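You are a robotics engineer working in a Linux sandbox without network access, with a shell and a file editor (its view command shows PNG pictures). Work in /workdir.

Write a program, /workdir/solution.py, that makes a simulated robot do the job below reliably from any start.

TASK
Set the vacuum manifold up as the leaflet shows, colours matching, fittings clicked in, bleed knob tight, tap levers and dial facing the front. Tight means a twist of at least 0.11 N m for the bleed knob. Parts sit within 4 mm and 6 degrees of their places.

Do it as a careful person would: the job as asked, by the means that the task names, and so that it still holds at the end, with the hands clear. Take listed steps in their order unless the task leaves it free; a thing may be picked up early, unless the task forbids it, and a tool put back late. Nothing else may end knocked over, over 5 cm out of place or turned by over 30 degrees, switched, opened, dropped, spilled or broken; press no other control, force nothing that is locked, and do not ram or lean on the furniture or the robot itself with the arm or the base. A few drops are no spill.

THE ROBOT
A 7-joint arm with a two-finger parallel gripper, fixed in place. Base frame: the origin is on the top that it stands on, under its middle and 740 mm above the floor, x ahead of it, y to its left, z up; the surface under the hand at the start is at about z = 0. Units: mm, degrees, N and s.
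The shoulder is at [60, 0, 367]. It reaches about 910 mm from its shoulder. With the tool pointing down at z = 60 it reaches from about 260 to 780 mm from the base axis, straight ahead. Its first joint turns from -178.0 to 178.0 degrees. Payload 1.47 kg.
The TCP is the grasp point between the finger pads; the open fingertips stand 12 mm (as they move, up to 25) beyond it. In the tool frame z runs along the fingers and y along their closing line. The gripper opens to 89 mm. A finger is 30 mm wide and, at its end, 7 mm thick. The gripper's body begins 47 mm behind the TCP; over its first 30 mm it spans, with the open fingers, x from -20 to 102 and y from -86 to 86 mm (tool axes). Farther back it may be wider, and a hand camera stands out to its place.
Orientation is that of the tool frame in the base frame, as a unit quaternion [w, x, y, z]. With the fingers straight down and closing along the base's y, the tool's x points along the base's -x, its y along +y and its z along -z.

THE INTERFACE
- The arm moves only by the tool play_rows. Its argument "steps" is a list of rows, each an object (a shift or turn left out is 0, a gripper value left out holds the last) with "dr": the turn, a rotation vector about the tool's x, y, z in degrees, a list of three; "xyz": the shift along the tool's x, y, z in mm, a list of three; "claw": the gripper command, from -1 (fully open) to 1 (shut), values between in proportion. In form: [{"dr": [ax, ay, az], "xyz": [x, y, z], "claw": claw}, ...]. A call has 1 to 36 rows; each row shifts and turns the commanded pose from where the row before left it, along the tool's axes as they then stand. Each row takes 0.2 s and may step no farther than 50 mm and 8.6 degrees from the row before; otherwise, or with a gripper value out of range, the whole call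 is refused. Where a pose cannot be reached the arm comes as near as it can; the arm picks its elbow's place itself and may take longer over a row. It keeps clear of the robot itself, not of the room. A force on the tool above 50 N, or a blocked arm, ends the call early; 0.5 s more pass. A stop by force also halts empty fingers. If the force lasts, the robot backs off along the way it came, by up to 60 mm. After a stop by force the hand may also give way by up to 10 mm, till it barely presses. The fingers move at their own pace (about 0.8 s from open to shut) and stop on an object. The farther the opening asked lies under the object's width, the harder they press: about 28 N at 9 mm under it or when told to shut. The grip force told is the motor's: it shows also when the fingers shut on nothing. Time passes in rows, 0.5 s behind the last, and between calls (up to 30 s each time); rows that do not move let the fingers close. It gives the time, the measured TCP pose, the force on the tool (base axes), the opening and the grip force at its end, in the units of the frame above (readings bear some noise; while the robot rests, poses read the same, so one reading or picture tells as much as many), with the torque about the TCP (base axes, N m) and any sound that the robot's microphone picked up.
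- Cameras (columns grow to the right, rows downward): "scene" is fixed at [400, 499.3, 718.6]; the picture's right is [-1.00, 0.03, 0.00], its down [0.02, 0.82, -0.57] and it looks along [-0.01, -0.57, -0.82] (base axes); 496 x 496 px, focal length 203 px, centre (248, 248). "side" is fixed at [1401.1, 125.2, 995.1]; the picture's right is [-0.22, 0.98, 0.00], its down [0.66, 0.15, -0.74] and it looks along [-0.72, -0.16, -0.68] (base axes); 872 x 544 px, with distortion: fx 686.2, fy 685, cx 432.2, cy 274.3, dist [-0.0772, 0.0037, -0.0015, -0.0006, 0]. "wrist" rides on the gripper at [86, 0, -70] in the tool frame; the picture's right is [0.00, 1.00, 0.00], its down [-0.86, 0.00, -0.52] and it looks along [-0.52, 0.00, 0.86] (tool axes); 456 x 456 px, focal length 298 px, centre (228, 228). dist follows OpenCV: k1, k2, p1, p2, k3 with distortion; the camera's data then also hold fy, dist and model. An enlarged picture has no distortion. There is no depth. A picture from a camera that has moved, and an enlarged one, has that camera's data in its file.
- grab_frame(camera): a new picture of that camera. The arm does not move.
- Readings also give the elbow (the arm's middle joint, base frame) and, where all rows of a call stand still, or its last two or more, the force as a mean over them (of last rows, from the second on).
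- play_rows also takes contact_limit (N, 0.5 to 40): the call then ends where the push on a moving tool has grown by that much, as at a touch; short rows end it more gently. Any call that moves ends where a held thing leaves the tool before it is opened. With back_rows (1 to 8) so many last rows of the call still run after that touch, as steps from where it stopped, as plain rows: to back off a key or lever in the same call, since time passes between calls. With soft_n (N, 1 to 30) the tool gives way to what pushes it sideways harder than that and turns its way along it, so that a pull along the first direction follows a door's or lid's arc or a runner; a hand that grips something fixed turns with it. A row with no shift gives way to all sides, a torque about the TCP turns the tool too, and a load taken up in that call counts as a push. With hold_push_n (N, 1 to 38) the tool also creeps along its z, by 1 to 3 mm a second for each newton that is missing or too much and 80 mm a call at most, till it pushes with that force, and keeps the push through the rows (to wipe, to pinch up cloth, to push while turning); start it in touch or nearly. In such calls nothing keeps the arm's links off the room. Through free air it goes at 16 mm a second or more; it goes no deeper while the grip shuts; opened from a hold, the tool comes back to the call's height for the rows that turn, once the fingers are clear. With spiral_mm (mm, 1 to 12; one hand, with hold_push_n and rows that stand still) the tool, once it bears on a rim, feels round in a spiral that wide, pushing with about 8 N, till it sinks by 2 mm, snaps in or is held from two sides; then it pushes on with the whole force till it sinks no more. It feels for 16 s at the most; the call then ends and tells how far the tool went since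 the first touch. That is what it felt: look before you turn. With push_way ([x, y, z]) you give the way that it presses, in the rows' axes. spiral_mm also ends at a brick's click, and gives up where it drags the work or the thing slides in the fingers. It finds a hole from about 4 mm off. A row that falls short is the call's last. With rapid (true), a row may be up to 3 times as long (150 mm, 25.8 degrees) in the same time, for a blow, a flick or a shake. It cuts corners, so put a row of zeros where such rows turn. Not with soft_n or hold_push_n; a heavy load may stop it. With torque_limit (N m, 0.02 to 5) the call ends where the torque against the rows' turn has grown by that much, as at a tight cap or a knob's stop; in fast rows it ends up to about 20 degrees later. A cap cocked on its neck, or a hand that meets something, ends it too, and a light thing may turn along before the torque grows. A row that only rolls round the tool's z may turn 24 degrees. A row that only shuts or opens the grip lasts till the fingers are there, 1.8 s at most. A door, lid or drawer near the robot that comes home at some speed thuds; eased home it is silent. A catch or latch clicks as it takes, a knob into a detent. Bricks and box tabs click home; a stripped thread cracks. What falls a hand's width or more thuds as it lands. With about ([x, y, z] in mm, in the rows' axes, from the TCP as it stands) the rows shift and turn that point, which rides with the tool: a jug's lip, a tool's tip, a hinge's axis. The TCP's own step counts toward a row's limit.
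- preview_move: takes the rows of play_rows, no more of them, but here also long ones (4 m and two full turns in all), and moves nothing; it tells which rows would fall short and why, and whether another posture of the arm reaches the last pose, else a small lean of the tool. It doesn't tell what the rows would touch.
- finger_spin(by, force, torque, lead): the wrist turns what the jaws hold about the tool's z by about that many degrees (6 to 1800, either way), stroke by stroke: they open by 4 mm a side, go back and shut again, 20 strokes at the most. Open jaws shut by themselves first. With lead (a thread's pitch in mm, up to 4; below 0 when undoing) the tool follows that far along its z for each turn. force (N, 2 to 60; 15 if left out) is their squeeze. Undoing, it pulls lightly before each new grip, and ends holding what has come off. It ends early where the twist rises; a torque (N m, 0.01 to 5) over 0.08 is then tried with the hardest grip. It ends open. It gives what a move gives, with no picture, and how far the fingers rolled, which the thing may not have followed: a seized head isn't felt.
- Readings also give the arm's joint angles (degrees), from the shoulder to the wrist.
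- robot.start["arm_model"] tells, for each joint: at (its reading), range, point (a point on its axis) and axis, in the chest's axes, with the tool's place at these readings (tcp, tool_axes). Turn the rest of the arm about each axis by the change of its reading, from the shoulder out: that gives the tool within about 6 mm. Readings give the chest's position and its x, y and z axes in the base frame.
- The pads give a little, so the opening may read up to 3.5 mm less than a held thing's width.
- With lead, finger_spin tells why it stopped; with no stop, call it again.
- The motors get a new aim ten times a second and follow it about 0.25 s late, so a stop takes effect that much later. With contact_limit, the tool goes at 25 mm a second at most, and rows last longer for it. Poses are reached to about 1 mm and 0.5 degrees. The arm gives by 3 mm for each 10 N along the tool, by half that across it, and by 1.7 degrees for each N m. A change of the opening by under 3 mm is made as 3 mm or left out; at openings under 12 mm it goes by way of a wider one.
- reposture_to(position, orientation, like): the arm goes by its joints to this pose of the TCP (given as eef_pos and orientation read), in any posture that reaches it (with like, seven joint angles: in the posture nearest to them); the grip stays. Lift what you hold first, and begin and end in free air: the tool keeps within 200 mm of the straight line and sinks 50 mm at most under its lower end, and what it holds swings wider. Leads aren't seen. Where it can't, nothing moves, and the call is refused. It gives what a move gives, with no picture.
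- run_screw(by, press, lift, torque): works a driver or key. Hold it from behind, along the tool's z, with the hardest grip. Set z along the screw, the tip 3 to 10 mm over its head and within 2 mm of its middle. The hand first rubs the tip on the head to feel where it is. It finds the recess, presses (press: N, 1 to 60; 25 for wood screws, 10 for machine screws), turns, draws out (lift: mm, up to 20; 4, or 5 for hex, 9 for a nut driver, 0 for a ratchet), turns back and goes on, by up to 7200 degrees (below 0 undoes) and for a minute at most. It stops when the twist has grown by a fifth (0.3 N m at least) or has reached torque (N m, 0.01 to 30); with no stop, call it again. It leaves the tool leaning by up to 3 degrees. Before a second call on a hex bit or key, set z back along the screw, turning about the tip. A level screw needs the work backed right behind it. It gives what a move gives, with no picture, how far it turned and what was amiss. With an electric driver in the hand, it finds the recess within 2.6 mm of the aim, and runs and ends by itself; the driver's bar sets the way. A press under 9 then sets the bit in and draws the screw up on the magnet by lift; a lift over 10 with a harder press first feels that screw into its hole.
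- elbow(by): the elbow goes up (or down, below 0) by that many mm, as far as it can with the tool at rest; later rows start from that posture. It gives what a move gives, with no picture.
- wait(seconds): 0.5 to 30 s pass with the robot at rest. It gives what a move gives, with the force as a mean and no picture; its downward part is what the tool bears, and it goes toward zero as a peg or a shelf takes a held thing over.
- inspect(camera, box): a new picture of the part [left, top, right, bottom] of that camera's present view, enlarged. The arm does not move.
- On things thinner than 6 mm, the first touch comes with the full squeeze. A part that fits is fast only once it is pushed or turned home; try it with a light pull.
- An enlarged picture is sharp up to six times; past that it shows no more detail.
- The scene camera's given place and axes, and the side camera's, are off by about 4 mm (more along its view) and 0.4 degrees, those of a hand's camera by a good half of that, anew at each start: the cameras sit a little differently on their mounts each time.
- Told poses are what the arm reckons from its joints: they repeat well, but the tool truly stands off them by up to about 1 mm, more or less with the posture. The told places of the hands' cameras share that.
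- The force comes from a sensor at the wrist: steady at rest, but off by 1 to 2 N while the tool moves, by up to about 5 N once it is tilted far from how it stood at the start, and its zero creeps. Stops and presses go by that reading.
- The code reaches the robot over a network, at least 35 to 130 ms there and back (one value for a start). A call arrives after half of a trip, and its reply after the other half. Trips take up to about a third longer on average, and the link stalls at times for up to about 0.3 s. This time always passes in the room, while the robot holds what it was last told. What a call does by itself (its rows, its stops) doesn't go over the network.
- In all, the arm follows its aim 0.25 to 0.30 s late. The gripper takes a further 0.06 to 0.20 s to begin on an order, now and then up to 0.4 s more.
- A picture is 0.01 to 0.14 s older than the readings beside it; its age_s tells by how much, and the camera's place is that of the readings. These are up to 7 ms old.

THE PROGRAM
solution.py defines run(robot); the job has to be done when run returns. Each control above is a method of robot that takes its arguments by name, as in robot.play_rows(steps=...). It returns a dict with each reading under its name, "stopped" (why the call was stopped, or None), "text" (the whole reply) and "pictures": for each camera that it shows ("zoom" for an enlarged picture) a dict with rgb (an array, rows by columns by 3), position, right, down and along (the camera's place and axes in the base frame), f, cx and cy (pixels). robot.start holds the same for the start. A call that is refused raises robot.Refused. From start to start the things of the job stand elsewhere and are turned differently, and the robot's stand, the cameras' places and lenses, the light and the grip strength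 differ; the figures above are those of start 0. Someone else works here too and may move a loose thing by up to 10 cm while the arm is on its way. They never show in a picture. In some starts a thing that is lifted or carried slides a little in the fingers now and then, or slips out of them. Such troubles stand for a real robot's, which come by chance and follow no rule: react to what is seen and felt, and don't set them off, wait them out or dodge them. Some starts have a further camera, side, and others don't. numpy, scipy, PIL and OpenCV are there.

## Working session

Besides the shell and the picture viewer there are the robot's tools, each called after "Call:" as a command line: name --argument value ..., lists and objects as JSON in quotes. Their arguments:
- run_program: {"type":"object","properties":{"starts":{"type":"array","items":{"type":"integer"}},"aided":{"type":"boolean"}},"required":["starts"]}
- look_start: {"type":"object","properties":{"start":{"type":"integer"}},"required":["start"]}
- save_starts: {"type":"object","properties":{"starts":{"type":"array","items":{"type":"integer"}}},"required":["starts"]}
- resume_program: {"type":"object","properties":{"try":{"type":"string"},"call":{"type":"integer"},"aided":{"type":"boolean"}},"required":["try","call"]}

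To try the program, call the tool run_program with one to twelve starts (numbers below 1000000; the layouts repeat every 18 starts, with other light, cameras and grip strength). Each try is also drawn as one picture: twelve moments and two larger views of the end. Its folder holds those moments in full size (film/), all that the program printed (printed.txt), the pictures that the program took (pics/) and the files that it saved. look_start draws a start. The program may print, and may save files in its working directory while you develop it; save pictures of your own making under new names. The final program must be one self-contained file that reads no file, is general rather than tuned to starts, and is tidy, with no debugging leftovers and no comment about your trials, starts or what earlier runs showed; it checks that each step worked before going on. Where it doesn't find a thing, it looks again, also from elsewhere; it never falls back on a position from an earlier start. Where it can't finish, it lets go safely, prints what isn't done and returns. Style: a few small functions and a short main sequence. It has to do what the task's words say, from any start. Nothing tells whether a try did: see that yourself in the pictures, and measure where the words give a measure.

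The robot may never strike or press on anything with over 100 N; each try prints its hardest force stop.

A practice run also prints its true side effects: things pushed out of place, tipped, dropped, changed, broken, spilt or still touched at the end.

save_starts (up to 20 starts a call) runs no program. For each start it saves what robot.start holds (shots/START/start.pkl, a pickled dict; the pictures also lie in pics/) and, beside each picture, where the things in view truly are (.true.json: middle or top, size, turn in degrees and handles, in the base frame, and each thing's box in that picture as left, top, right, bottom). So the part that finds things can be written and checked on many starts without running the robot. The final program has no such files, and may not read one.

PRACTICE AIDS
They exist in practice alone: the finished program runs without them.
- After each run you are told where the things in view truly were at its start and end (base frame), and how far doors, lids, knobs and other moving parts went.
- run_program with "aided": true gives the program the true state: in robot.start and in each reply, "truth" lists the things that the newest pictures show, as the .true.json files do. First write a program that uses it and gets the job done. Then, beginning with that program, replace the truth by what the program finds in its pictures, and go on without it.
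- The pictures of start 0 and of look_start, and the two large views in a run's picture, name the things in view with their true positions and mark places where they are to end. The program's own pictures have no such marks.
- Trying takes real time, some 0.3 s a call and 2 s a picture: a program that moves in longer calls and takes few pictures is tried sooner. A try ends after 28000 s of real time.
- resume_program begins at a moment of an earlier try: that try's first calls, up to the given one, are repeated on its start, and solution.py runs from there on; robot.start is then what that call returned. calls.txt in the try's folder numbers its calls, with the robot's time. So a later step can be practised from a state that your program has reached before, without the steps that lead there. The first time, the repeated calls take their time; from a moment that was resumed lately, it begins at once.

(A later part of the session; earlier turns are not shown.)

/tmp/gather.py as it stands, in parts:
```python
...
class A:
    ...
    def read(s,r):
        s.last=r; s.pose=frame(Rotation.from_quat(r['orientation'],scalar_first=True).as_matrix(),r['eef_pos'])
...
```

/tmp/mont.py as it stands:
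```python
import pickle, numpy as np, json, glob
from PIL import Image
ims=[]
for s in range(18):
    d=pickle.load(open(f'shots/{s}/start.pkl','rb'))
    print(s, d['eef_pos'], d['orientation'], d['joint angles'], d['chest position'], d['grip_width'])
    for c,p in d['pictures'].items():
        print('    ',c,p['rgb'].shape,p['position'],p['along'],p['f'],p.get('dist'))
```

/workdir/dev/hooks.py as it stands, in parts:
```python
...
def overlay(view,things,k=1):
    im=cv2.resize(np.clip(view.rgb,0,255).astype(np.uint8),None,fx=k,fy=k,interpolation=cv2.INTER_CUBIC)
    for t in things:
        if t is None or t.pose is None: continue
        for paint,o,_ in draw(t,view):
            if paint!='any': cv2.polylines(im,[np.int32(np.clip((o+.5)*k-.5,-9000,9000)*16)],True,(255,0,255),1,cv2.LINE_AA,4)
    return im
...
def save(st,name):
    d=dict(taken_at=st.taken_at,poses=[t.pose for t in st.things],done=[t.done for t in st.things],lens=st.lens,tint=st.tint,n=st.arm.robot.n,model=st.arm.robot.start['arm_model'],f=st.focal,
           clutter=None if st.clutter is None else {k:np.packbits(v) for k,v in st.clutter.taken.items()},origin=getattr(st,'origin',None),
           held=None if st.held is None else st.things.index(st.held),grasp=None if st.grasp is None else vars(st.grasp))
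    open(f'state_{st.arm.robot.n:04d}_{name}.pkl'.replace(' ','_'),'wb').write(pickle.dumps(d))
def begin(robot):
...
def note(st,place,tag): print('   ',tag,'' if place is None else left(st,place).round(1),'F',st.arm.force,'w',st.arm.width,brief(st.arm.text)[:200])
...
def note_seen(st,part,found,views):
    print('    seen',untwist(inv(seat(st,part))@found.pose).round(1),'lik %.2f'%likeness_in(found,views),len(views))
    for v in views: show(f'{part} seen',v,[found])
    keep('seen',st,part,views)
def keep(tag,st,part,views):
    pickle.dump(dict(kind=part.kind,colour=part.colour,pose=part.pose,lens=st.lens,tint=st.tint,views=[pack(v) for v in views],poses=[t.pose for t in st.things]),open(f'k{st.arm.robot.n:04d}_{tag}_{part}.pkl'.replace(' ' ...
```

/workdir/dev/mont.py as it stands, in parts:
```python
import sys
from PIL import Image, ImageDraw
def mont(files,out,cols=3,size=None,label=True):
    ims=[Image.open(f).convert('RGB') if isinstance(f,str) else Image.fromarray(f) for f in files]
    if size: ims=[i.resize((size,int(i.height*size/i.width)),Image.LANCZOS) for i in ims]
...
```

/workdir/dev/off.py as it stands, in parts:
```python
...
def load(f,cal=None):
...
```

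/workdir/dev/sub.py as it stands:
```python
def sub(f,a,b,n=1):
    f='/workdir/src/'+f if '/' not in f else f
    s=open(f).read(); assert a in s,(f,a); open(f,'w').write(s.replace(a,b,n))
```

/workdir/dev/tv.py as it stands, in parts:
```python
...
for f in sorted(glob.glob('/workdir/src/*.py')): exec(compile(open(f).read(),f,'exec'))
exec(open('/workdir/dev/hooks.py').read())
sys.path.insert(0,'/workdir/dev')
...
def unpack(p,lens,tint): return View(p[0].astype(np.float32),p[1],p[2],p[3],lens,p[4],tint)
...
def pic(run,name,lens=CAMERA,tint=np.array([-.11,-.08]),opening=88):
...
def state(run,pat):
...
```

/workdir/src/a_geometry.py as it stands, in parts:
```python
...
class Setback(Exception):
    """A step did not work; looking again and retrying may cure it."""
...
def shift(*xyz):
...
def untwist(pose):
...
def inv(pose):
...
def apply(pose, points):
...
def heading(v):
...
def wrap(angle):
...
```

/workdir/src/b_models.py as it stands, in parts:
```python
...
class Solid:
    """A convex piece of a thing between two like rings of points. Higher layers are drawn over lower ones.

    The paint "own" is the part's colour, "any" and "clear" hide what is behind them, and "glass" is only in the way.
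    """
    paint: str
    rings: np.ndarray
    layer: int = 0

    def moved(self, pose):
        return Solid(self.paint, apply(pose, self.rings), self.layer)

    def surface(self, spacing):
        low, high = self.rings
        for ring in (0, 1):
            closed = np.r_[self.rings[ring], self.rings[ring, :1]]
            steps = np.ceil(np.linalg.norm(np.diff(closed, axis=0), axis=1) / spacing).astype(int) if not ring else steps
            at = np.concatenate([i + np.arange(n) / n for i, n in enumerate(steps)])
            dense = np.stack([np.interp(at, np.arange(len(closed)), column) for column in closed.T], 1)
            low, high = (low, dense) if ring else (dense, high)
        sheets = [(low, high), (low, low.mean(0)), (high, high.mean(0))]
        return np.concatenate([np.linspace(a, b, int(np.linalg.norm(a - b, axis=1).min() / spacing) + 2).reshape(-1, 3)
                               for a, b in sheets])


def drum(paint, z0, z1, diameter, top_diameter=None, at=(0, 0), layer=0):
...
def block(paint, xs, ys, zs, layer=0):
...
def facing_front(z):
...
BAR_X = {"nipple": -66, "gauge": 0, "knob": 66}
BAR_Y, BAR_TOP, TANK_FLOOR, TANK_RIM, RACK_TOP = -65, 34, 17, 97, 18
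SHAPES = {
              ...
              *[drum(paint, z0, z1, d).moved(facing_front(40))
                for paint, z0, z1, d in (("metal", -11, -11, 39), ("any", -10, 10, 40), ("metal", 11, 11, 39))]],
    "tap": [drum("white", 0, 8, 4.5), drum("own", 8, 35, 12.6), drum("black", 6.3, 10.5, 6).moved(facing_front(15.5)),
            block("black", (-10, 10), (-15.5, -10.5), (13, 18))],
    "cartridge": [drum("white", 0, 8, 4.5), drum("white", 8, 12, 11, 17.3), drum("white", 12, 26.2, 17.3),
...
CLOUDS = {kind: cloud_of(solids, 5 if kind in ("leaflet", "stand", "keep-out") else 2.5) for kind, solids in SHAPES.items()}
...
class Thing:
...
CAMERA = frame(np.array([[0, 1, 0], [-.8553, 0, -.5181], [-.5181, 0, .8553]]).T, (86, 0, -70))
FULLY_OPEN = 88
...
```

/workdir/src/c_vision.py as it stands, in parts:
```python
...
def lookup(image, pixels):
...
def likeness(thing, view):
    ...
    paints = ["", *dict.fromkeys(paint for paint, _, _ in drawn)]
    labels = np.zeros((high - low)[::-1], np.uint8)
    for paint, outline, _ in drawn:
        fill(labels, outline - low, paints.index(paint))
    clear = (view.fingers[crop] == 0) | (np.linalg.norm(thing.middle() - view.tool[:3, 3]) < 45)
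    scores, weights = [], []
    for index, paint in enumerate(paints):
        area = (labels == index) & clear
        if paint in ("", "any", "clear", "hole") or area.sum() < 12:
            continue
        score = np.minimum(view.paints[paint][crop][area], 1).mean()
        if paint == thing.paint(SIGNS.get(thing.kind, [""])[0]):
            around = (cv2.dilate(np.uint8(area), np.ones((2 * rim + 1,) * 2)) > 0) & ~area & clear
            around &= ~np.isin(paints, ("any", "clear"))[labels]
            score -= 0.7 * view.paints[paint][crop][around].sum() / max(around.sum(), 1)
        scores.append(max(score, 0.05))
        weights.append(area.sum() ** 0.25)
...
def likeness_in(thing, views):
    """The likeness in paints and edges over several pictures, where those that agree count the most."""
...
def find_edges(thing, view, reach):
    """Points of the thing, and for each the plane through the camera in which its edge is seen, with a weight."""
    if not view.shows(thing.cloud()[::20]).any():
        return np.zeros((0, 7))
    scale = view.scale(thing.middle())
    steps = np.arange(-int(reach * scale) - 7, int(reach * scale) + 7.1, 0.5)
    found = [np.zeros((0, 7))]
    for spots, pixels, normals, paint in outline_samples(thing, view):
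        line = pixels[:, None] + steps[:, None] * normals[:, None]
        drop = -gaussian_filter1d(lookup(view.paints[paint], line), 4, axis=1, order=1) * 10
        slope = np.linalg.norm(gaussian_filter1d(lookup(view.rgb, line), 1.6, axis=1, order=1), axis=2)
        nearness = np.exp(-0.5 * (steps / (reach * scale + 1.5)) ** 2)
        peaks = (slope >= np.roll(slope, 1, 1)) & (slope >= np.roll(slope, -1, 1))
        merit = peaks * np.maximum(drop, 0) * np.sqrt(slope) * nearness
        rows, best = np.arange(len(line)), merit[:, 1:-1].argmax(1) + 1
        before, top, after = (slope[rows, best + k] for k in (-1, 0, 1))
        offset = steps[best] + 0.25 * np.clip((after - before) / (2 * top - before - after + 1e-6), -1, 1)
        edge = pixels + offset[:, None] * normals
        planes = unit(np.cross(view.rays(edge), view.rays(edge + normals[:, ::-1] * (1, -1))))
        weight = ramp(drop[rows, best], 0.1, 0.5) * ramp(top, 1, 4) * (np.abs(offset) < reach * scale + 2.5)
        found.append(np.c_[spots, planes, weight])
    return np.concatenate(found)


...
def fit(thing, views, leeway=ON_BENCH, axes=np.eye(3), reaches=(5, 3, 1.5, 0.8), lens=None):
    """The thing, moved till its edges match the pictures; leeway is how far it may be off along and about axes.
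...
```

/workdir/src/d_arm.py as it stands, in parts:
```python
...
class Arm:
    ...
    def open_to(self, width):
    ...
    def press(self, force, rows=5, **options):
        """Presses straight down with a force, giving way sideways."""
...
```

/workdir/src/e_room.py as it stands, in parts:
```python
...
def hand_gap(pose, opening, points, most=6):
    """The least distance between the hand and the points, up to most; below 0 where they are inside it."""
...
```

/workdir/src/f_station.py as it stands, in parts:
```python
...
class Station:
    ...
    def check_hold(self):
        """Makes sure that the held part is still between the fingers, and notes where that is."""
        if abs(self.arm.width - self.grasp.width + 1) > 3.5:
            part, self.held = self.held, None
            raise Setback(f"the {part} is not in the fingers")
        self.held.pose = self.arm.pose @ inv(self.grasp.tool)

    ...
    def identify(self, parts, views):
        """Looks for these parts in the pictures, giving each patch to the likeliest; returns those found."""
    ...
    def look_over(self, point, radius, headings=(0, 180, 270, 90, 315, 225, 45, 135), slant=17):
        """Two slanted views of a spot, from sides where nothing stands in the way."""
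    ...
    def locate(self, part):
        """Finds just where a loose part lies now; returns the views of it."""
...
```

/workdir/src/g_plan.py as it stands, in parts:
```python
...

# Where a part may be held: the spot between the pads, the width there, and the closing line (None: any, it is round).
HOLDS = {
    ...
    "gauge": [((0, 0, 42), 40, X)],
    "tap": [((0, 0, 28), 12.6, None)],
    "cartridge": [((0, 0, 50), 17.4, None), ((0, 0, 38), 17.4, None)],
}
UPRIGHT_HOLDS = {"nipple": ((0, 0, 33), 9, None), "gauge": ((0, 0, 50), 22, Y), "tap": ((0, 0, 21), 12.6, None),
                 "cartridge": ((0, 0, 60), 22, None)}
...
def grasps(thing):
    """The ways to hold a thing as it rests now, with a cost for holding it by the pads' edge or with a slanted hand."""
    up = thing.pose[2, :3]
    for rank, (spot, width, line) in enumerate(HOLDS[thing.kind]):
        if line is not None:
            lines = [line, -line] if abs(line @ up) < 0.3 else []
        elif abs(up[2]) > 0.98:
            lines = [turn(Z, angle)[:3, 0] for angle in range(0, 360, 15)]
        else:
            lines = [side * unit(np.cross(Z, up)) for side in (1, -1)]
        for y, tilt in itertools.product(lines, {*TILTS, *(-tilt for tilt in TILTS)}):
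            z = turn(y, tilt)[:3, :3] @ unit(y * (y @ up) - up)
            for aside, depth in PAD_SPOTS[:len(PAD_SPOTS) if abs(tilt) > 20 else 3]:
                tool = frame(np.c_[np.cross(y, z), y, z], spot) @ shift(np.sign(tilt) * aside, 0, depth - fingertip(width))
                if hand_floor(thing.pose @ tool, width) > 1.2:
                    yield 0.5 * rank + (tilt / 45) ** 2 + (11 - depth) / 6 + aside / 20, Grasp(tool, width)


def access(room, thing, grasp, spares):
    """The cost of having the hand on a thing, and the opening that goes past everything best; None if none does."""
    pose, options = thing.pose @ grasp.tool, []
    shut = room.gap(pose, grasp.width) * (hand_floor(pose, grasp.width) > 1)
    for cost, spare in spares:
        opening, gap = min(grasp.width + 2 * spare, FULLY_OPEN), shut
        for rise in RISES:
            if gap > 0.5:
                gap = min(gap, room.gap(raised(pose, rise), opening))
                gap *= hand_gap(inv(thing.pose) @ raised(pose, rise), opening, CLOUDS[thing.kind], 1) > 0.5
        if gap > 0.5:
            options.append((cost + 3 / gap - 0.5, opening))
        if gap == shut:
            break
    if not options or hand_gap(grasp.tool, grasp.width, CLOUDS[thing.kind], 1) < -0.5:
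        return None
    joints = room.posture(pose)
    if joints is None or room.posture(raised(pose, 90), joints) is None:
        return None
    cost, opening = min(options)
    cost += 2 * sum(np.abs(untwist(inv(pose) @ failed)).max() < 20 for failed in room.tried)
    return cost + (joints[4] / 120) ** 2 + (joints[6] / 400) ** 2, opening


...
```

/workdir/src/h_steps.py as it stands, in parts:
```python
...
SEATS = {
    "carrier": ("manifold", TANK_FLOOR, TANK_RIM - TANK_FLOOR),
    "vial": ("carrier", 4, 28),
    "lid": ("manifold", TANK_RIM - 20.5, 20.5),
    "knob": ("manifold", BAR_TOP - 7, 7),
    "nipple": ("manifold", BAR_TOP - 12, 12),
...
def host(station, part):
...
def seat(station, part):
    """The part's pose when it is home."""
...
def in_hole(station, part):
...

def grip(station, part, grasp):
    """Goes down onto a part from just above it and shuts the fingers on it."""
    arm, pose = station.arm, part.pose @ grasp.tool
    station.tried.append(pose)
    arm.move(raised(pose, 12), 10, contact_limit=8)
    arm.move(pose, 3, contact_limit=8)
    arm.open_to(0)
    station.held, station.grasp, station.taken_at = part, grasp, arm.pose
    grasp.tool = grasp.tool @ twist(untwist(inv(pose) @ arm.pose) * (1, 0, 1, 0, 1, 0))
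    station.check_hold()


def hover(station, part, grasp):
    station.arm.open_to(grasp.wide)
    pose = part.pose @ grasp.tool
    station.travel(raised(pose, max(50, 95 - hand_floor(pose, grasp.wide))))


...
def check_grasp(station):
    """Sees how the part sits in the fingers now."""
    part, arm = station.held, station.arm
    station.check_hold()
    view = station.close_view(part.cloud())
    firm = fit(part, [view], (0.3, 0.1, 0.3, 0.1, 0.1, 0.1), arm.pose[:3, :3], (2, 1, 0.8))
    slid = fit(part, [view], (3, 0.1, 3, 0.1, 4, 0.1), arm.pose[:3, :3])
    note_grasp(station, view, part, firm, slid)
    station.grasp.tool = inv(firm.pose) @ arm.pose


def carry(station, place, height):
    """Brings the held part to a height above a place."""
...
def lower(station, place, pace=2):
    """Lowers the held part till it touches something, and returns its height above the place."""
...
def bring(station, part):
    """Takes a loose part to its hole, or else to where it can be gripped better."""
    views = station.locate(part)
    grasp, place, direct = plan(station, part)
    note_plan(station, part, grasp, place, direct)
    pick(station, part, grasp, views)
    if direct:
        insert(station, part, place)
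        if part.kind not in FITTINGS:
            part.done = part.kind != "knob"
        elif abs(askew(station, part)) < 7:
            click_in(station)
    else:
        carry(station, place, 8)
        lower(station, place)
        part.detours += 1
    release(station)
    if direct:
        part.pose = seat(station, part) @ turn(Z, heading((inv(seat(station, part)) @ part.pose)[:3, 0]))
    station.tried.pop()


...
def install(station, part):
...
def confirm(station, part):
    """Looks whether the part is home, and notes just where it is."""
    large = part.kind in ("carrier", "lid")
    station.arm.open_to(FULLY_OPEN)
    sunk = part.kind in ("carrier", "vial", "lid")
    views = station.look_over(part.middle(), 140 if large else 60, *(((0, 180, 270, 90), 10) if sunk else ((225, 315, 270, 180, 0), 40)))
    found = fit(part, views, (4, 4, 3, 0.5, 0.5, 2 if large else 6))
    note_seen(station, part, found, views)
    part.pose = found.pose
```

View /tmp/m.png

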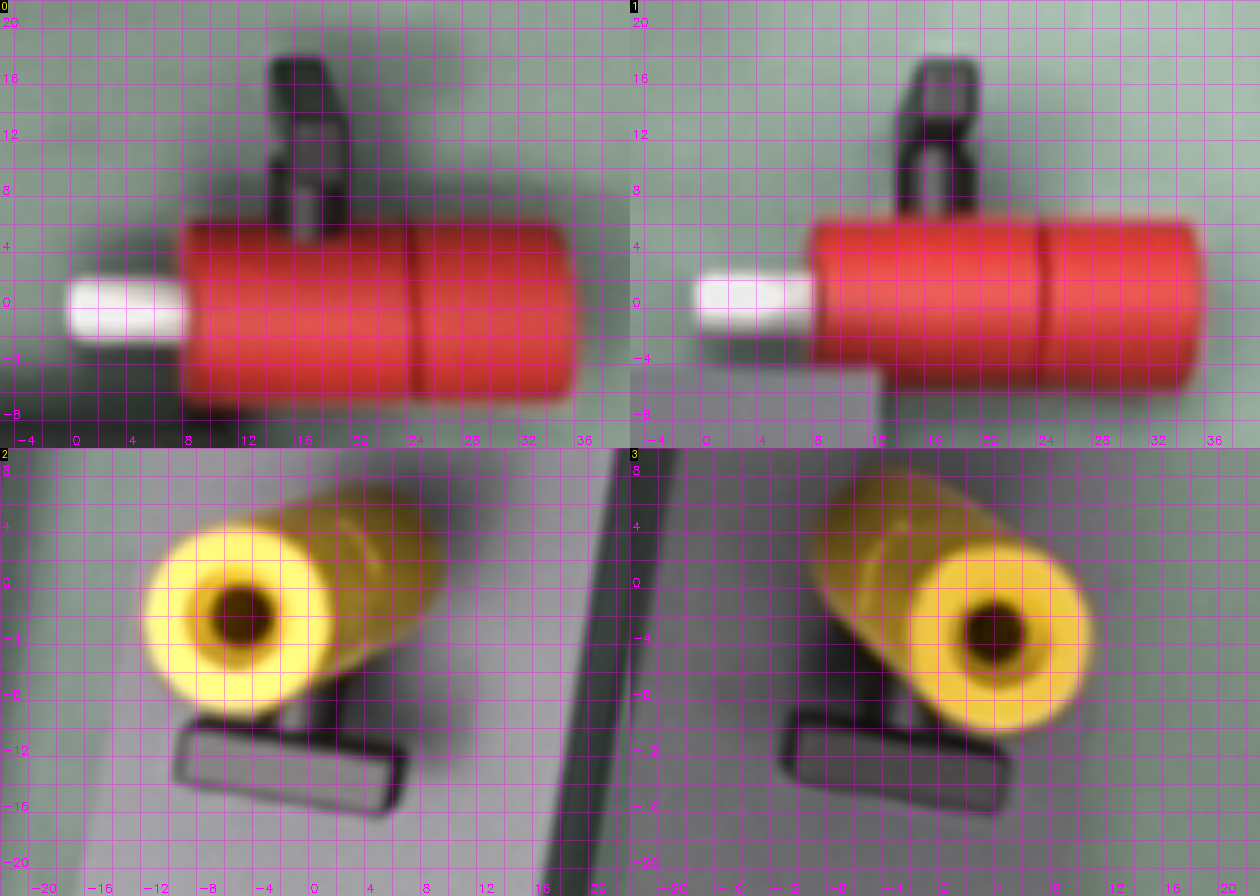

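```bash
cd /workdir
python3 - <<'P'
exec(open('/workdir/dev/sub.py').read())
sub('b_models.py','''(("metal", -11, -11, 39), ("any", -10, 10, 40), ("metal", 11, 11, 39))]],''','''(("metal", -11, -11, 38), ("shiny", -10, 10, 40), ("white", 11, 11, 35.5))]],''')
sub('b_models.py','''drum("black", 6.3, 10.5, 6).moved(facing_front(15.5)),
            block("black", (-10, 10), (-15.5, -10.5), (13, 18))],''','''drum("black", 6.3, 11, 5.6).moved(facing_front(16)),
            block("black", (-8, 8), (-15.5, -11), (13.8, 18.3))],''')
sub('b_models.py','''The paint "own" is the part's colour, "any" and "clear" hide what is behind them, and "glass" is only in the way.''','''The paint "own" is the part's colour, "shiny" shows nothing but edges, "any" and "clear" just hide what is
    behind them, and "glass" is only in the way.''')
sub('c_vision.py','''if paint in ("", "any", "clear", "hole") or''','''if paint in ("", "any", "clear", "shiny", "hole") or''')
sub('c_vision.py','''        drop = -gaussian_filter1d(lookup(view.paints[paint], line), 4, axis=1, order=1) * 10
''','''        drop = (np.full(line.shape[:2], 0.3) if paint == "shiny" else
                -gaussian_filter1d(lookup(view.paints[paint], line), 4, axis=1, order=1) * 10)
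''')
sub('g_plan.py','''"tap": [((0, 0, 28), 12.6, None)],''','''"tap": [((0, -4.6, 21), 21.8, Y), ((0, 0, 29), 12.6, X)],''')
sub('g_plan.py','''"tap": ((0, 0, 21), 12.6, None),''','''"tap": ((0, -4.6, 12), 21.8, Y),''')
sub('f_station.py','''            part, self.held = self.held, None
            raise Setback(f"the {part} is not in the fingers")''','''            part, self.held = self.held, None
            raise Setback(f"the fingers are {self.arm.width} mm apart and do not hold the {part}")''')
sub('h_steps.py','''    station.check_hold()


def hover''','''    try:
        station.check_hold()
    except Setback:
        arm.open_to(grasp.wide)
        raise


def hover''')
P
dev/state.sh runs/024_start0/state_0592_red_tap.pkl
cat > /tmp/x.py <<'E'
def run(robot):
    st=begin(robot); arm=st.arm
    for part in st.parts:
        if not part.done:
            save(st,str(part)); install(st,part)
E
dev/build.sh dev/hooks.py /tmp/state.py /tmp/x.py
cat > /tmp/t.py <<'E'
exec(open('/workdir/dev/tv.py').read())
d=pickle.load(open('runs/024_start0/k0592_seen_gauge.pkl','rb')); vs=[unpack(p,d['lens'],d['tint']) for p in d['views']]
g=Thing('gauge',pose=d['pose']); f=fit(g,vs,(4,4,3,.5,.5,6)); print(untwist(inv(g.pose)@f.pose),likeness_in(f,vs))
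s=state('024_start0','red_tap'); y=s.part('tap','yellow'); vs2=[pic('024_start0',n+'_zoom',s.lens,s.tint,88) for n in ('665','667')]
print(heading(y.pose[:3,0])); s.identify([y],vs2); print(heading(y.pose[:3,0]),s.scores)
mont([overlay(v,[f]) for v in vs]+[overlay(v,[y]) for v in vs2],'/tmp/m.png',4,400)
E
python3 /tmp/t.py
```

```text
runs/024_start0/state_0592_red_tap.pkl
1487 solution.py
[-0.8  -0.41  0.67  0.2  -0.01 -0.93] 0.5950110160055757
-171.03904339308605
178.08795830173347 {'yellow tap': np.float64(0.7556346513609439)}
```

Call:
resume_program --try "024_start0" --call 592

```text
start 0: the program ran to its end; ended at 2280 s after 562 calls; force stops 0; side effects: none; picture: runs/025_start0/film.png
truly, at the start (base frame, mm): vial carrier middle [770.0, -81.0, 38.0], turned -94.0 degrees; manifold lid middle [678.0, -222.0, 22.0], turned -88.0 degrees; red vial middle [441.0, -41.0, 30.0], turned -175.0 degrees; yellow vial middle [477.0, 23.0, 30.0], turned -148.0 degrees; green vial middle [98.0, -160.0, 30.0], turned 165.0 degrees; blue vial middle [317.0, -25.0, 30.0], turned -172.0 degrees; red tap middle [263.0, -267.0, 28.0], turned 180.0 degrees; red cartridge middle [378.0, -349.0, 9.0], turned 39.0 degrees; yellow tap middle [263.0, -215.0, 28.0], turned 180.0 degrees; yellow cartridge middle [191.0, -353.0, 9.0], turned 19.0 degrees; green tap middle [263.0, -163.0, 28.0], turned 180.0 degrees; green cartridge middle [134.0, -255.0, 9.0], turned -128.0 degrees; blue tap middle [264.0, -111.0, 28.0], turned 180.0 degrees; blue cartridge middle [197.0, -53.0, 9.0], turned 124.0 degrees; brass hose nipple middle [481.0, -308.0, 8.0], turned 115.0 degrees; small dial gauge middle [347.0, 54.0, 11.0], turned 104.0 degrees
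truly, at the end (base frame, mm): vial carrier middle [500.0, -233.0, 55.0], turned 0.0 degrees; manifold lid middle [499.0, -233.0, 99.0], turned -180.0 degrees; red vial middle [580.0, -233.0, 51.0], turned 73.0 degrees; red tap middle [580.0, -228.0, 130.0], turned 173.0 degrees; red cartridge middle [579.0, -232.0, 175.0], turned -71.0 degrees; yellow tap middle [536.0, -228.0, 130.0], turned 174.0 degrees; yellow cartridge middle [535.0, -232.0, 175.0], turned -179.0 degrees; green tap middle [464.0, -228.0, 130.0], turned 169.0 degrees; green cartridge middle [463.0, -233.0, 175.0], turned -45.0 degrees; blue tap middle [420.0, -228.0, 130.0], turned 176.0 degrees; blue cartridge middle [418.0, -234.0, 175.0], turned -91.0 degrees; brass hose nipple middle [566.0, -167.0, 45.0], turned 30.0 degrees; small dial gauge middle [500.0, -167.0, 53.0], turned -180.0 degrees; bleed knob middle [434.0, -167.0, 41.0], turned -65.0 degrees; manifold tank middle [500.0, -209.0, 49.0], turned -180.0 degrees; vial block middle [315.0, -188.0, 9.0], turned 180.0 degrees
 3.7 95.2] lik 0.73 2
yellow cartridge #956 direct slants 38 53 w 17.4 31.4 lik 0.89
    held 0.72 firm [-0.5  0.5  0. ] 0.77 slid [-0.7  0.8 -0. ] 0.77 lik 0.27
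    down [-0.6 -1.8  8.7] F [-1.2  0.3  1.6] w 18.0 row 6: touch
    spiral [0.4 2.1 4.3] F [-0.4 -3.1  8.6] w 18.0 went: [-2.9, -2.1, -4.7]
    down [0.7 0.8 4.8] F [-0.3  0.1  1.3] w 18.0 row 3: touch
    spiral [4.6 3.1 2.9] F [0.4 3.5 9.1] w 16.8 went: [-4.6, -2.3, -1.9]
    down [4.6 2.8 3.1] F [-0.6  0.6  0.8] w 16.8 row 4: touch
    press 12 [4.1 2.9 2.8] F [-4.5  2.9 11.4] w 16.8 
    press 20 [2.4 3.3 0. ] F [-5.7  3.3 19. ] w 16.8 
    press 28 [-0.9  4.4 -1.6] F [-3.3  3.1 27.5] w 16.4 heard: snap
    seen [  2.6   2.   -0.1   0.2  -0.5 -24.5] lik 0.75 2
green cartridge #1009 DETOUR slants 30 30 w 17.4 25.4 lik 0.90
    held 0.39 firm [0.3 0.1 0. ] 0.39 slid [-0.3  1.1 -0.6] 0.40 lik 0.24
green cartridge #1038 direct slants 45 44 w 17.4 31.4 lik 0.86
    held 0.38 firm [ 0.3  0.7 -0. ] 0.52 slid [-0.1  1.4  0.1] 0.53 lik 0.37
    down [0.4 0.3 7.6] F [ 0.7  0.3 -0.3] w 16.8 row 5: touch
    spiral [ 2.3 -0.9  3.4] F [2.  4.1 7.5] w 16.8 went: [-1.6, -0.1, -4.6]
    down [3.9 1.  3.8] F [1.3 1.8 0.2] w 16.8 row 3: touch
    press 12 [ 3.9  0.9 -0.7] F [-0.3  2.2 12.5] w 16.8 heard: snap
    seen [  2.7   2.9   0.6   1.2  -0.3 119.5] lik 0.73 2
blue cartridge #1075 direct slants 30 59 w 17.4 25.4 lik 0.91
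    held 0.48 firm [ 0.2  0.4 -0.3] 0.61 slid [-0.6  1.2 -0.7] 0.62 lik 0.46
    down [0.6 0.2 8.4] F [ 0.7  0.3 -0.1] w 18.0 row 5: touch
    spiral [3.1 4.  4.2] F [-0.6  0.6  6.2] w 16.8 went: [-4.0, -4.1, -4.3]
    down [3.  4.3 5.3] F [1.1 0.6 1.3] w 16.8 row 3: touch
    spiral [-0.2 -0.5  4. ] F [-3.5 -5.   7.1] w 16.8 went: [4.3, 4.1, -1.0]
    down [-0.5 -1.6  5.6] F [ 1.2 -0.7  0.1] w 16.8 row 3: touch
blue cartridge: the blue cartridge does not go in
blue cartridge #1115 direct slants 30 59 w 17.4 25.4 lik 0.90
    held 0.25 firm [ 0.9  1.2 -0.3] 0.63 slid [-0.   2.1 -0.6] 0.64 lik 0.46
    down [0.  0.1 7.2] F [1.4 0.2 1.3] w 16.8 row 6: touch
    spiral [2.5 0.9 5.6] F [5.3 3.1 6.7] w 16.8 went: [-2.8, -1.2, -1.1]
    down [3.6 1.6 7.3] F [3.2 0.9 1.1] w 16.8 row 3: touch
    spiral [3.4 4.3 3.7] F [-1.1  2.4  7.3] w 16.8 went: [0.0, -2.4, -3.7]
    down [3.4 4.9 4. ] F [0.9 0.6 0. ] w 16.8 row 2: touch
    press 12 [3.2 4.8 3.1] F [-2.3  2.1 12.3] w 16.8 
    press 20 [ 2.5  4.9 -0.8] F [-4.2  3.3 19.7] w 16.8 heard: snap
    seen [ 1.9  3.7 -0.6 -1.5  2.5 71.4] lik 0.75 2
```

```bash
cd /workdir
head -48 runs/025_start0/printed.txt | cut -c1-170; ls runs/025_start0 | tr '\n' ' '
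```

```text
red tap #601 direct slants 0 0 w 12.6 26.6 lik 0.82
red tap: the fingers are 16.0 mm apart and do not hold the red tap
red tap #619 direct slants 0 0 w 12.6 26.6 lik 0.81
    held 0.37 firm [ 0.7  0.6 -0. ] 0.51 slid [  3.1  -3.2 -16.4] 0.61 lik 0.78
    down [-0.9 -1.5  1.2] F [ 0.   0.7 -1. ] w 12.4 row 8: touch
    press 12 [-2.4 -1.1  0.4] F [-3.9  4.5 12.1] w 12.4 
    press 20 [-2.5 -1.1  0.2] F [-8.   6.3 19.4] w 12.4 
    press 28 [-2.7 -0.8  0. ] F [-12.5   8.   28. ] w 12.4 
    press 34 [-2.9 -0.5 -0.6] F [-16.    8.1  33.6] w 12.4 heard: snap
    seen [-2.   0.4  0.6  1.   0.3 -6.9] lik 0.78 2
yellow tap #658 direct slants 0 0 w 12.6 26.6 lik 0.82
yellow tap: the fingers are 16.0 mm apart and do not hold the yellow tap
yellow tap #673 direct slants 0 0 w 12.6 26.6 lik 0.80
    held 0.32 firm [ 1.   0.6 -0. ] 0.53 slid [  4.7  -4.6 -21.1] 0.65 lik 0.78
    down [-1.2 -0.1  7.3] F [0.2 0.6 0.4] w 12.4 row 5: touch
    spiral [-2.1 -4.1  1.1] F [0.4 0.6 1.8] w 12.4 went: [1.2, 2.9, -6.2] | row 5: sank
    down [-2.1 -4.2  1.4] F [0.4 0.4 0.6] w 12.4 row 3: touch
    press 12 [-2.3 -4.3  0.5] F [-5.5  3.4 12.3] w 12.4 
    press 20 [-2.3 -4.   0.1] F [-8.9  4.5 19.5] w 12.4 heard: snap
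    seen [-2.6 -1.9  0.   0.7  0.5 -4.7] lik 0.75 2
green tap #715 direct slants 8 8 w 12.6 26.6 lik 0.82
    held 0.25 firm [-0.1  0.8 -0. ] 0.36 slid [-4.5  6.9  1.3] 0.38 lik 0.57
    down [-0.8 -0.6  7.5] F [0.4 0.7 0.5] w 12.4 row 5: touch
    spiral [-1.  -4.1  1.1] F [0.3 0.7 1.5] w 12.0 went: [0.5, 2.5, -6.6] | row 5: sank
    down [-1.1 -4.1  1.1] F [0.3 0.9 1.1] w 12.0 row 3: touch
    press 12 [-1.4 -3.6  0.9] F [-5.   4.  12.7] w 12.0 
    press 20 [-1.4 -3.5  0.8] F [-8.2  5.7 19.9] w 12.0 
    press 28 [-1.6 -3.3  0.5] F [-11.2   7.6  27.9] w 12.4 
    press 34 [-1.5 -2.6 -0.3] F [-14.4   7.6  32.6] w 12.0 heard: snap
    seen [-2.5 -1.2  0.1  0.6  0.4 -9.5] lik 0.75 2
blue tap #757 direct slants 15 15 w 12.6 26.6 lik 0.85
    held 0.43 firm [-0.3  1.2 -0. ] 0.56 slid [-1.8  3.   3. ] 0.55 lik 0.78
    down [ 0.5 -0.1  7.9] F [0.2 0.8 0.2] w 12.4 row 5: touch
    spiral [-1.4 -3.   1.2] F [0.3 0.1 1.3] w 12.4 went: [1.3, 2.8, -6.6] | row 5: sank
    down [-1.4 -2.9  1.2] F [0.7 0.4 0.6] w 12.4 row 3: touch
    press 12 [-2.1 -2.5  0.8] F [-1.9  3.2 11.4] w 12.4 
    press 20 [-2.1 -2.5  0.6] F [-6.7  5.6 21.8] w 12.4 
    press 28 [-1.8 -1.7 -0.4] F [-9.4  6.2 28.7] w 12.4 heard: snap
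    seen [-2.  -1.3  1.1  0.8  0.  -5.6] lik 0.74 2
red cartridge #799 DETOUR slants 0 0 w 17.4 31.4 lik 0.89
    held 0.73 firm [-0.   0.7 -0.1] 0.80 slid [-0.2  0.9 -0.3] 0.81 lik 0.71
red cartridge #828 direct slants 60 29 w 17.4 31.4 lik 0.89
    held 0.41 firm [-0.2  1.3 -0. ] 0.50 slid [-0.6  1.7 -0.9] 0.51 lik 0.41
    down [0.5 0.4 6.9] F [ 0.4  1.1 -0.1] w 16.8 row 6: touch
    spiral [ 0.8 -5.   4.7] F [1.  0.1 6.9] w 16.8 went: [-0.6, 5.3, -2.2]
    down [ 1.9 -4.8  5.5] F [0.8 0.7 1.1] w 16.8 row 3: touch
    spiral [ 8.6 -5.9  3.6] F [2.5 0.9 7. ] w 16.8 went: [-6.7, 0.9, -1.9]
    down [10.  -6.   4.7] F [2.3 0.7 0.8] w 16.8 row 3: touch
calls.txt film film.png k0631_held_red_tap.pkl k0649_seen_red_tap.pkl k0687_held_yellow_tap.pkl k0706_seen_yellow_tap.pkl k0726_held_green_tap.pkl k0747_seen_green_tap.pkl k0768_held_blue_tap.pkl k0788_seen_blue_tap.pkl k0814_held_red_cartridge.pkl k0844_held_red_cartridge.pkl k0881_held_red_cartridge.pkl k0919_held_red_cartridge.pkl k0943_seen_red_cartridge.pkl k0970_held_yellow_cartridge.pkl k0996_seen_yellow_cartridge.pkl k1023_held_green_cartridge.pkl k1053_held_green_cartridge.pkl k1071_seen_green_cartridge.pkl k1091_held_blue_cartridge.pkl k1131_held_blue_cartridge.pkl k1154_seen_blue_cartridge.pkl pics printed.txt solution.py state_0592_red_tap.pkl state_0649_yellow_tap.pkl state_0706_green_tap.pkl state_0747_blue_tap.pkl state_0788_red_cartridge.pkl state_0943_yellow_cartridge.pkl state_0996_green_cartridge.pkl state_1071_blue_cartridge.pkl v001_red_tap_held.jpg v002_red_tap_seen.jpg v003_red_tap_seen.jpg v004_yellow_tap_held.jpg v005_yellow_tap_seen.jpg v006_yellow_tap_seen.jpg v007_green_tap_held.jpg v008_green_tap_seen.jpg v009_green_tap_seen.jpg v010_blue_tap_held.jpg v011_blue_tap_seen.jpg v012_blue_tap_seen.jpg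 v013_red_cartridge_held.jpg v014_red_cartridge_held.jpg v015_red_cartridge_held.jpg v016_red_cartridge_held.jpg v017_red_cartridge_seen.jpg v018_red_cartridge_seen.jpg v019_yellow_cartridge_held.jpg v020_yellow_cartridge_seen.jpg v021_yellow_cartridge_seen.jpg v022_green_cartridge_held.jpg v023_green_cartridge_held.jpg v024_green_cartridge_seen.jpg v025_green_cartridge_seen.jpg v026_blue_cartridge_held.jpg v027_blue_cartridge_held.jpg v028_blue_cartridge_seen.jpg v029_blue_cartridge_seen.jpg 
```

```bash
cd /workdir
cat > /tmp/t.py <<'E'
exec(open('/workdir/dev/tv.py').read())
s=state('025_start0','red_cartridge')
print('lens',untwist(inv(CAMERA)@s.lens))
for t in s.things[1:]:
    if t.done or t.kind=='manifold': print(t,untwist(t.pose)[:3].round(1),round(heading(t.pose[:3,0]),1),t.pose[:2,2]*57.3)
E
python3 /tmp/t.py; rm -f /tmp/m.png; cd runs/025_start0; python3 ../../dev/mont.py /tmp/m.png 4 400 v001* v002* v003* v007* v008* v010* v014* v019* v023* v026* v020* v021*
```

```text
lens [ 0.61 -0.62 -1.04 -0.04 -0.31 -0.14]
manifold [ 500.5 -231.9    0. ] -179.9 [-0.    0.01]
carrier [ 500.5 -232.2   16.6] -180.0 [ 0.1  -0.01]
red vial [ 579.6 -233.    21.4] -179.8 [0.18 0.42]
yellow vial [ 536.  -231.7   44.6] -15.1 [0.2  0.03]
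green vial [ 464.9 -232.4   20.9] -164.8 [0.04 0.03]
blue vial [ 420.7 -232.7   18.5] -44.2 [ 0.13 -0.17]
lid [ 500.  -231.4   76.3] 179.6 [-0.28 -0.16]
knob [ 434.4 -167.    27. ] -179.9 [-0.    0.01]
nipple [ 566.3 -166.5   21.9] 45.0 [-0.02 -0.07]
gauge [ 500.5 -165.2   26.7] 179.4 [-0.58  1.  ]
red tap [ 581.9 -232.5  112.4] 172.7 [-0.53  0.89]
yellow tap [ 538.4 -229.9  111.6] 174.9 [-0.71  0.55]
green tap [ 466.4 -230.   111.3] 170.1 [-0.63  0.52]
blue tap [ 421.8 -229.7  112.1] 174.0 [-0.27  0.66]
```

View /tmp/m.png

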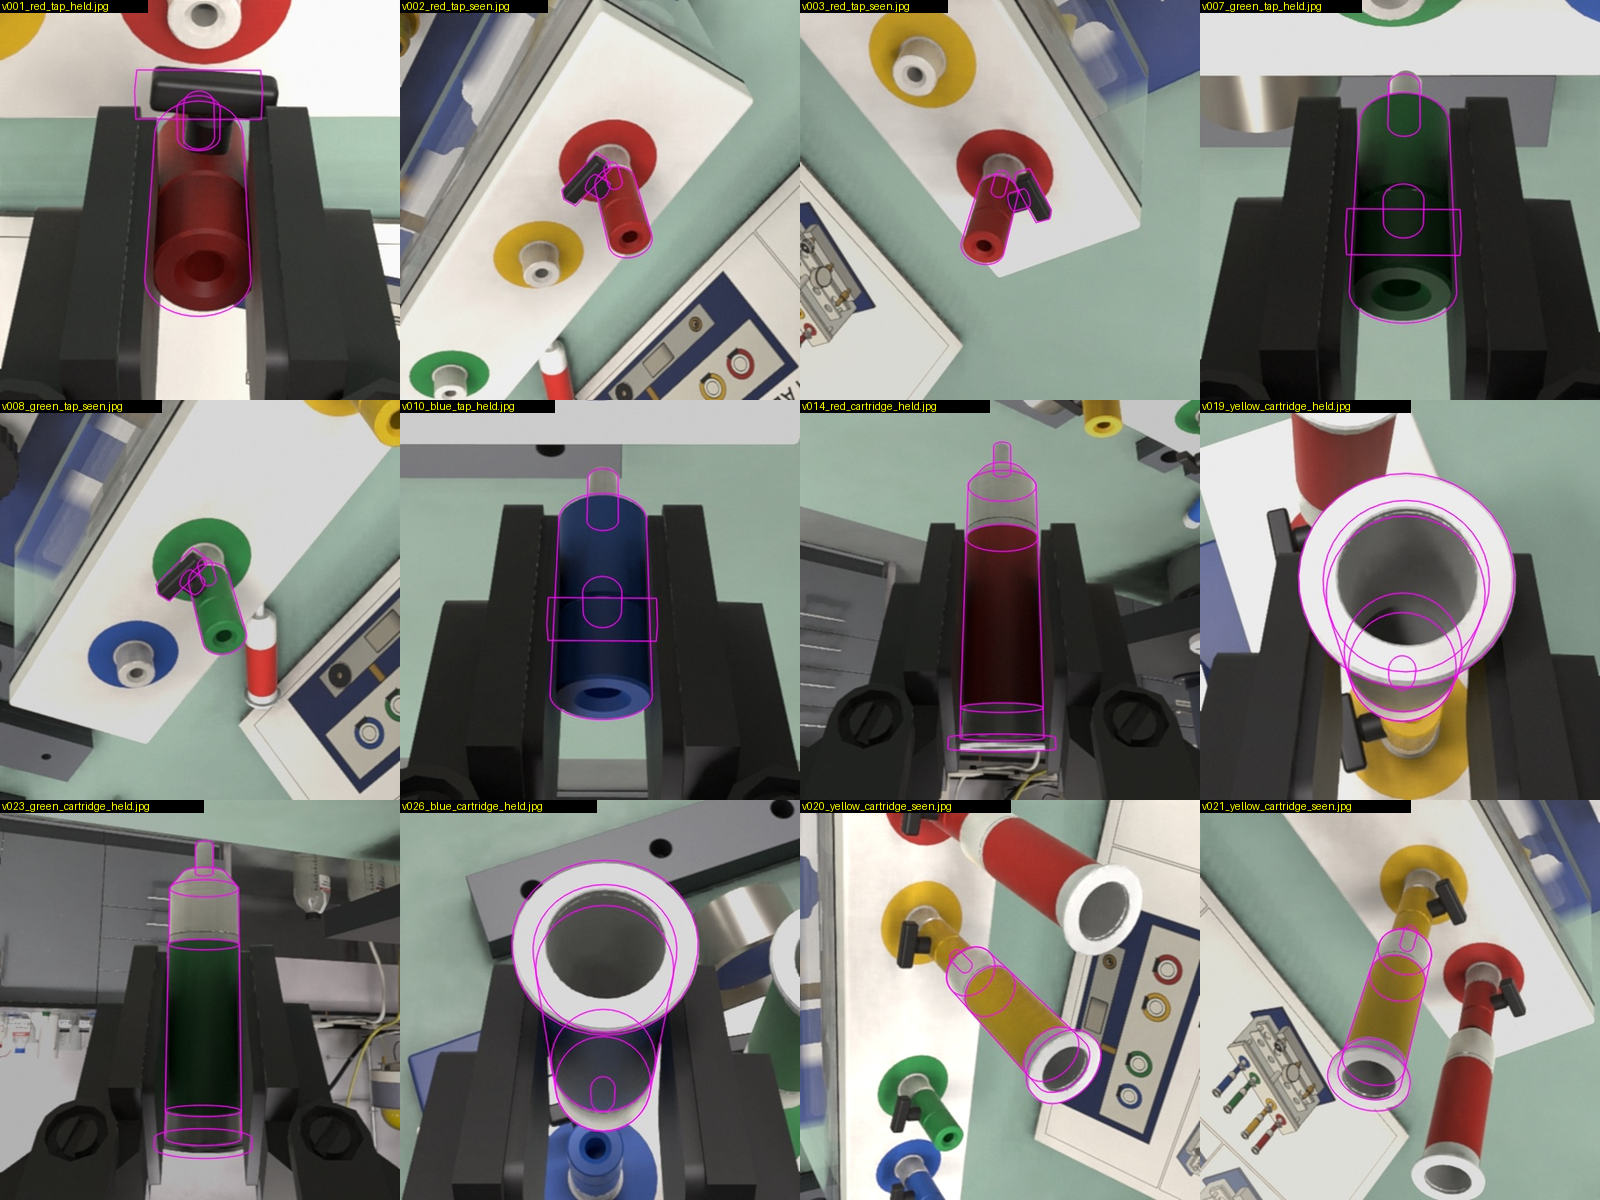

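```bash
cd /workdir; cat > /tmp/t.py <<'E'
exec(open('/workdir/dev/tv.py').read())
ims=[]
for f in sorted(glob.glob('runs/025_start0/k*seen*.pkl')):
    d=pickle.load(open(f,'rb')); vs=[unpack(p,d['lens'],d['tint']) for p in d['views']]
    L=Thing('lid',pose=d['poses'][8]); out=[]
    for V in (vs,vs[:1],vs[1:]):
        g=fit(L,V,(4,4,.05 if len(V)==1 else 2,.02,.02,1)); out.append(np.r_[(g.pose-L.pose)[:3,3],wrap(heading(g.pose[:3,0])-180)].round(1))
    print(f[-28:],*out,round(likeness_in(g,vs),2))
E
python3 /tmp/t.py; sed -n 48,62p runs/025_start0/printed.txt | cut -c1-150
```

```text
tart0/k0649_seen_red_tap.pkl [ 1.9 -0.1  0.7 -0.2] [ 1.8 -0.3  0.  -0.1] [ 2.2 -0.6  0.  -0.1] 0.81
t0/k0706_seen_yellow_tap.pkl [1.9 2.  0.6 0.1] [1.8 1.7 0.  0.1] [2.3 1.7 0.  0.1] 0.79
rt0/k0747_seen_green_tap.pkl [2.2 2.  0.6 0.1] [1.9 1.8 0.  0.2] [2.5 1.7 0.  0.1] 0.84
art0/k0788_seen_blue_tap.pkl [ 2.2  2.2  1.1 -0.1] [1.8 2.1 0.  0.2] [3.  1.5 0.  0. ] 0.75
k0943_seen_red_cartridge.pkl [-1.  -0.6  1.1  0.4] [-1.4 -0.9  0.   0.3] [-0.6 -0.1  0.  -0.2] 0.7
96_seen_yellow_cartridge.pkl [-0.8  0.   0.7  0.5] [-1.  -0.2  0.   0.5] [-0.5 -0.2  0.   0.5] 0.76
071_seen_green_cartridge.pkl [-0.9 -0.2  1.5  0.3] [-1.6 -0.5  0.   0.5] [ 0.  -0.8  0.   0.3] 0.71
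1154_seen_blue_cartridge.pkl [-0.5 -1.   0.6  0.2] [-0.7 -1.1  0.   0.3] [-0.2 -1.3  0.   0.2] 0.76
    down [10.  -6.   4.7] F [2.3 0.7 0.8] w 16.8 row 3: touch
red cartridge: the red cartridge does not go in
red cartridge #868 direct slants 38 51 w 17.4 31.4 lik 0.89
    held 0.73 firm [-0.8  0.7 -0.2] 0.77 slid [-1.3  1.3 -0.4] 0.77 lik 0.26
    down [0.1 1.  7.9] F [ 0.6  0.4 -0.2] w 16.8 row 6: touch
    spiral [ 2.6 -0.7  5.7] F [ 1.1 -0.6  7. ] w 16.8 went: [-2.0, 1.4, -2.4]
    down [ 2.4 -1.1  6.8] F [0.9 0.7 1.4] w 16.8 row 3: touch
    spiral [0.4 4.8 4.5] F [1.9 1.4 6.3] w 16.8 went: [2.0, -7.0, -2.2]
    down [1.7 5.9 5.7] F [1.6 1.1 1.6] w 16.8 row 3: touch
red cartridge: the red cartridge does not go in
red cartridge #906 direct slants 38 51 w 17.4 31.4 lik 0.90
    held 0.39 firm [0.7 0.5 0. ] 0.49 slid [-0.1  1.1 -0.3] 0.49 lik 0.54
    down [-0.4 -0.3  6.5] F [1.3 0.9 0. ] w 16.8 row 6: touch
    spiral [ 0.3 -1.2  4.3] F [2.9 0.  6.9] w 16.8 went: [-0.8, -0.1, -2.3]
    down [ 2.5 -1.   4.9] F [1.4 0.5 0.7] w 16.8 row 3: touch
```

```bash
cd /workdir
python3 - <<'P'
exec(open('/workdir/dev/sub.py').read())
sub('b_models.py','-65, 34, 17, 97, 18','-65, 34, 17, 98, 18')
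sub('h_steps.py','("manifold", TANK_RIM - 20.5, 20.5)','("manifold", TANK_RIM - 21, 21)')
s=open('/workdir/src/g_plan.py').read()
a=s.index('# Where a part may be held'); b=s.index('UPRIGHT_HOLDS')
s=s[:a]+'''# Where a part may be held: a cost, the spot between the pads, the width there, and the closing line (None: any).
HOLDS = {
    "carrier": [(0, (0, 0, 64), 16, None)],
    "lid": [(abs(x) / 25, (x, 0, 28.5), 58, Y) for x in (0, 25, -25, 45, -45, 60, -60)],
    "vial": [(0, (0, 0, 52), 18.6, None), (0.5, (0, 0, 36), 18.6, None)],
    "knob": [(0, (0, 0, 23), 28, None)],
    "nipple": [(0, (0, 0, 22), 16, None), (0.5, (0, 0, 36), 9, None)],
    "gauge": [(0, (0, 0, 42), 40, X)],
    "tap": [(-1, (0, -4.6, 16), 21.8, Y), (2, (0, 0, 29), 12.6, X)],
    "cartridge": [(0, (0, 0, 50), 17.4, None), (0, (0, 0, 38), 17.4, None)],
}
'''+s[b:]
s=s.replace("for rank, (spot, width, line) in enumerate(HOLDS[thing.kind]):","for cost, spot, width, line in HOLDS[thing.kind]:").replace("yield 0.5 * rank + (tilt","yield cost + (tilt")
s=s.replace("hand_gap(grasp.tool, grasp.width, CLOUDS[thing.kind], 1) < -0.5:","hand_gap(grasp.tool @ shift(0, 0, 2), grasp.width, CLOUDS[thing.kind], 1) < -0.5:")
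open('/workdir/src/g_plan.py','w').write(s)
sub('h_steps.py','''def grip(station, part, grasp):''','''def move_with_fittings(station, thing, pose):
    for part in station.parts:
        if host(station, part) is thing and in_hole(station, part):
            move_with_fittings(station, part, pose @ inv(thing.pose) @ part.pose)
    thing.pose = pose


def sight_hole(station, part):
    """Measures where the part's hole is now: the lid and the carrier have play, and the manifold stands loose."""
    base = station.part("lid") if part.kind == "cartridge" else host(station, part)
    hole = apply(seat(station, part), (0, 0, SEATS[part.kind][2]))
    if part.kind in ("carrier", "lid"):
        hole = apply(base.pose, (0, BAR_Y, BAR_TOP))
    station.arm.open_to(FULLY_OPEN)
    views = station.look_over(hole, 85, (0, 180, 270, 90), 10)
    found = fit(base, views, (3, 3, 0.05, 0.02, 0.02, 1))
    note_host(station, base, found, views)
    move_with_fittings(station, base, found.pose)


def grip(station, part, grasp):''')
sub('h_steps.py','''    views = station.locate(part)
    grasp''','''    sight_hole(station, part)
    views = station.locate(part)
    grasp''')
sub('h_steps.py','''    station.grasp.tool = inv(firm.pose) @ arm.pose
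''','')
sub('h_steps.py','''    note_seen(station, part, found, views)
    part.pose = found.pose''','''    note_seen(station, part, found, views)
    if large:
        part.pose = found.pose''')
open('/workdir/dev/hooks.py','a').write('''def note_host(st,base,found,views):
    print('  host',base,untwist(inv(base.pose)@found.pose)[[0,1,5]].round(1),'lik %.2f'%likeness_in(found,views),len(views)); keep('host',st,base,views)
''')
P
cat > /tmp/x.py <<'E'
def insert(station, part, place):
    arm, depth = station.arm, SEATS[part.kind][2]
    carry(station, place, depth + 5); note(station,place,'hover'); save(station,f'{part} over')
    arm.heard.clear()
    left = lower(station, place, 2); note(station, place, 'down')
    if left>3:
        arm.press(6,10,soft_n=1); note(station, place, 'soft'); arm.press(1)
        if lower(station,place)>3: raise RuntimeError
def click_in(station):
    arm = station.arm; p0=arm.pose
    for force in (12, 20, 28, 34, 38):
        if not arm.heard & {"snap", "click"}:
            arm.press(force, 7,soft_n=2)
            note(station, seat(station, station.held), f'press {force} rot {untwist(inv(p0)@arm.pose)[3:].round(1)}')
    arm.press(1, 8)
    station.check_hold()
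    station.held.done = bool(arm.heard & {"snap", "click"})
def run(robot):
    st=begin(robot); arm=st.arm; st.part('lid').pose[2,3]=77
    for part in st.parts:
        if not part.done:
            save(st,str(part)); install(st,part)
E
dev/build.sh dev/hooks.py /tmp/state.py /tmp/x.py
```

```text
1527 solution.py
```

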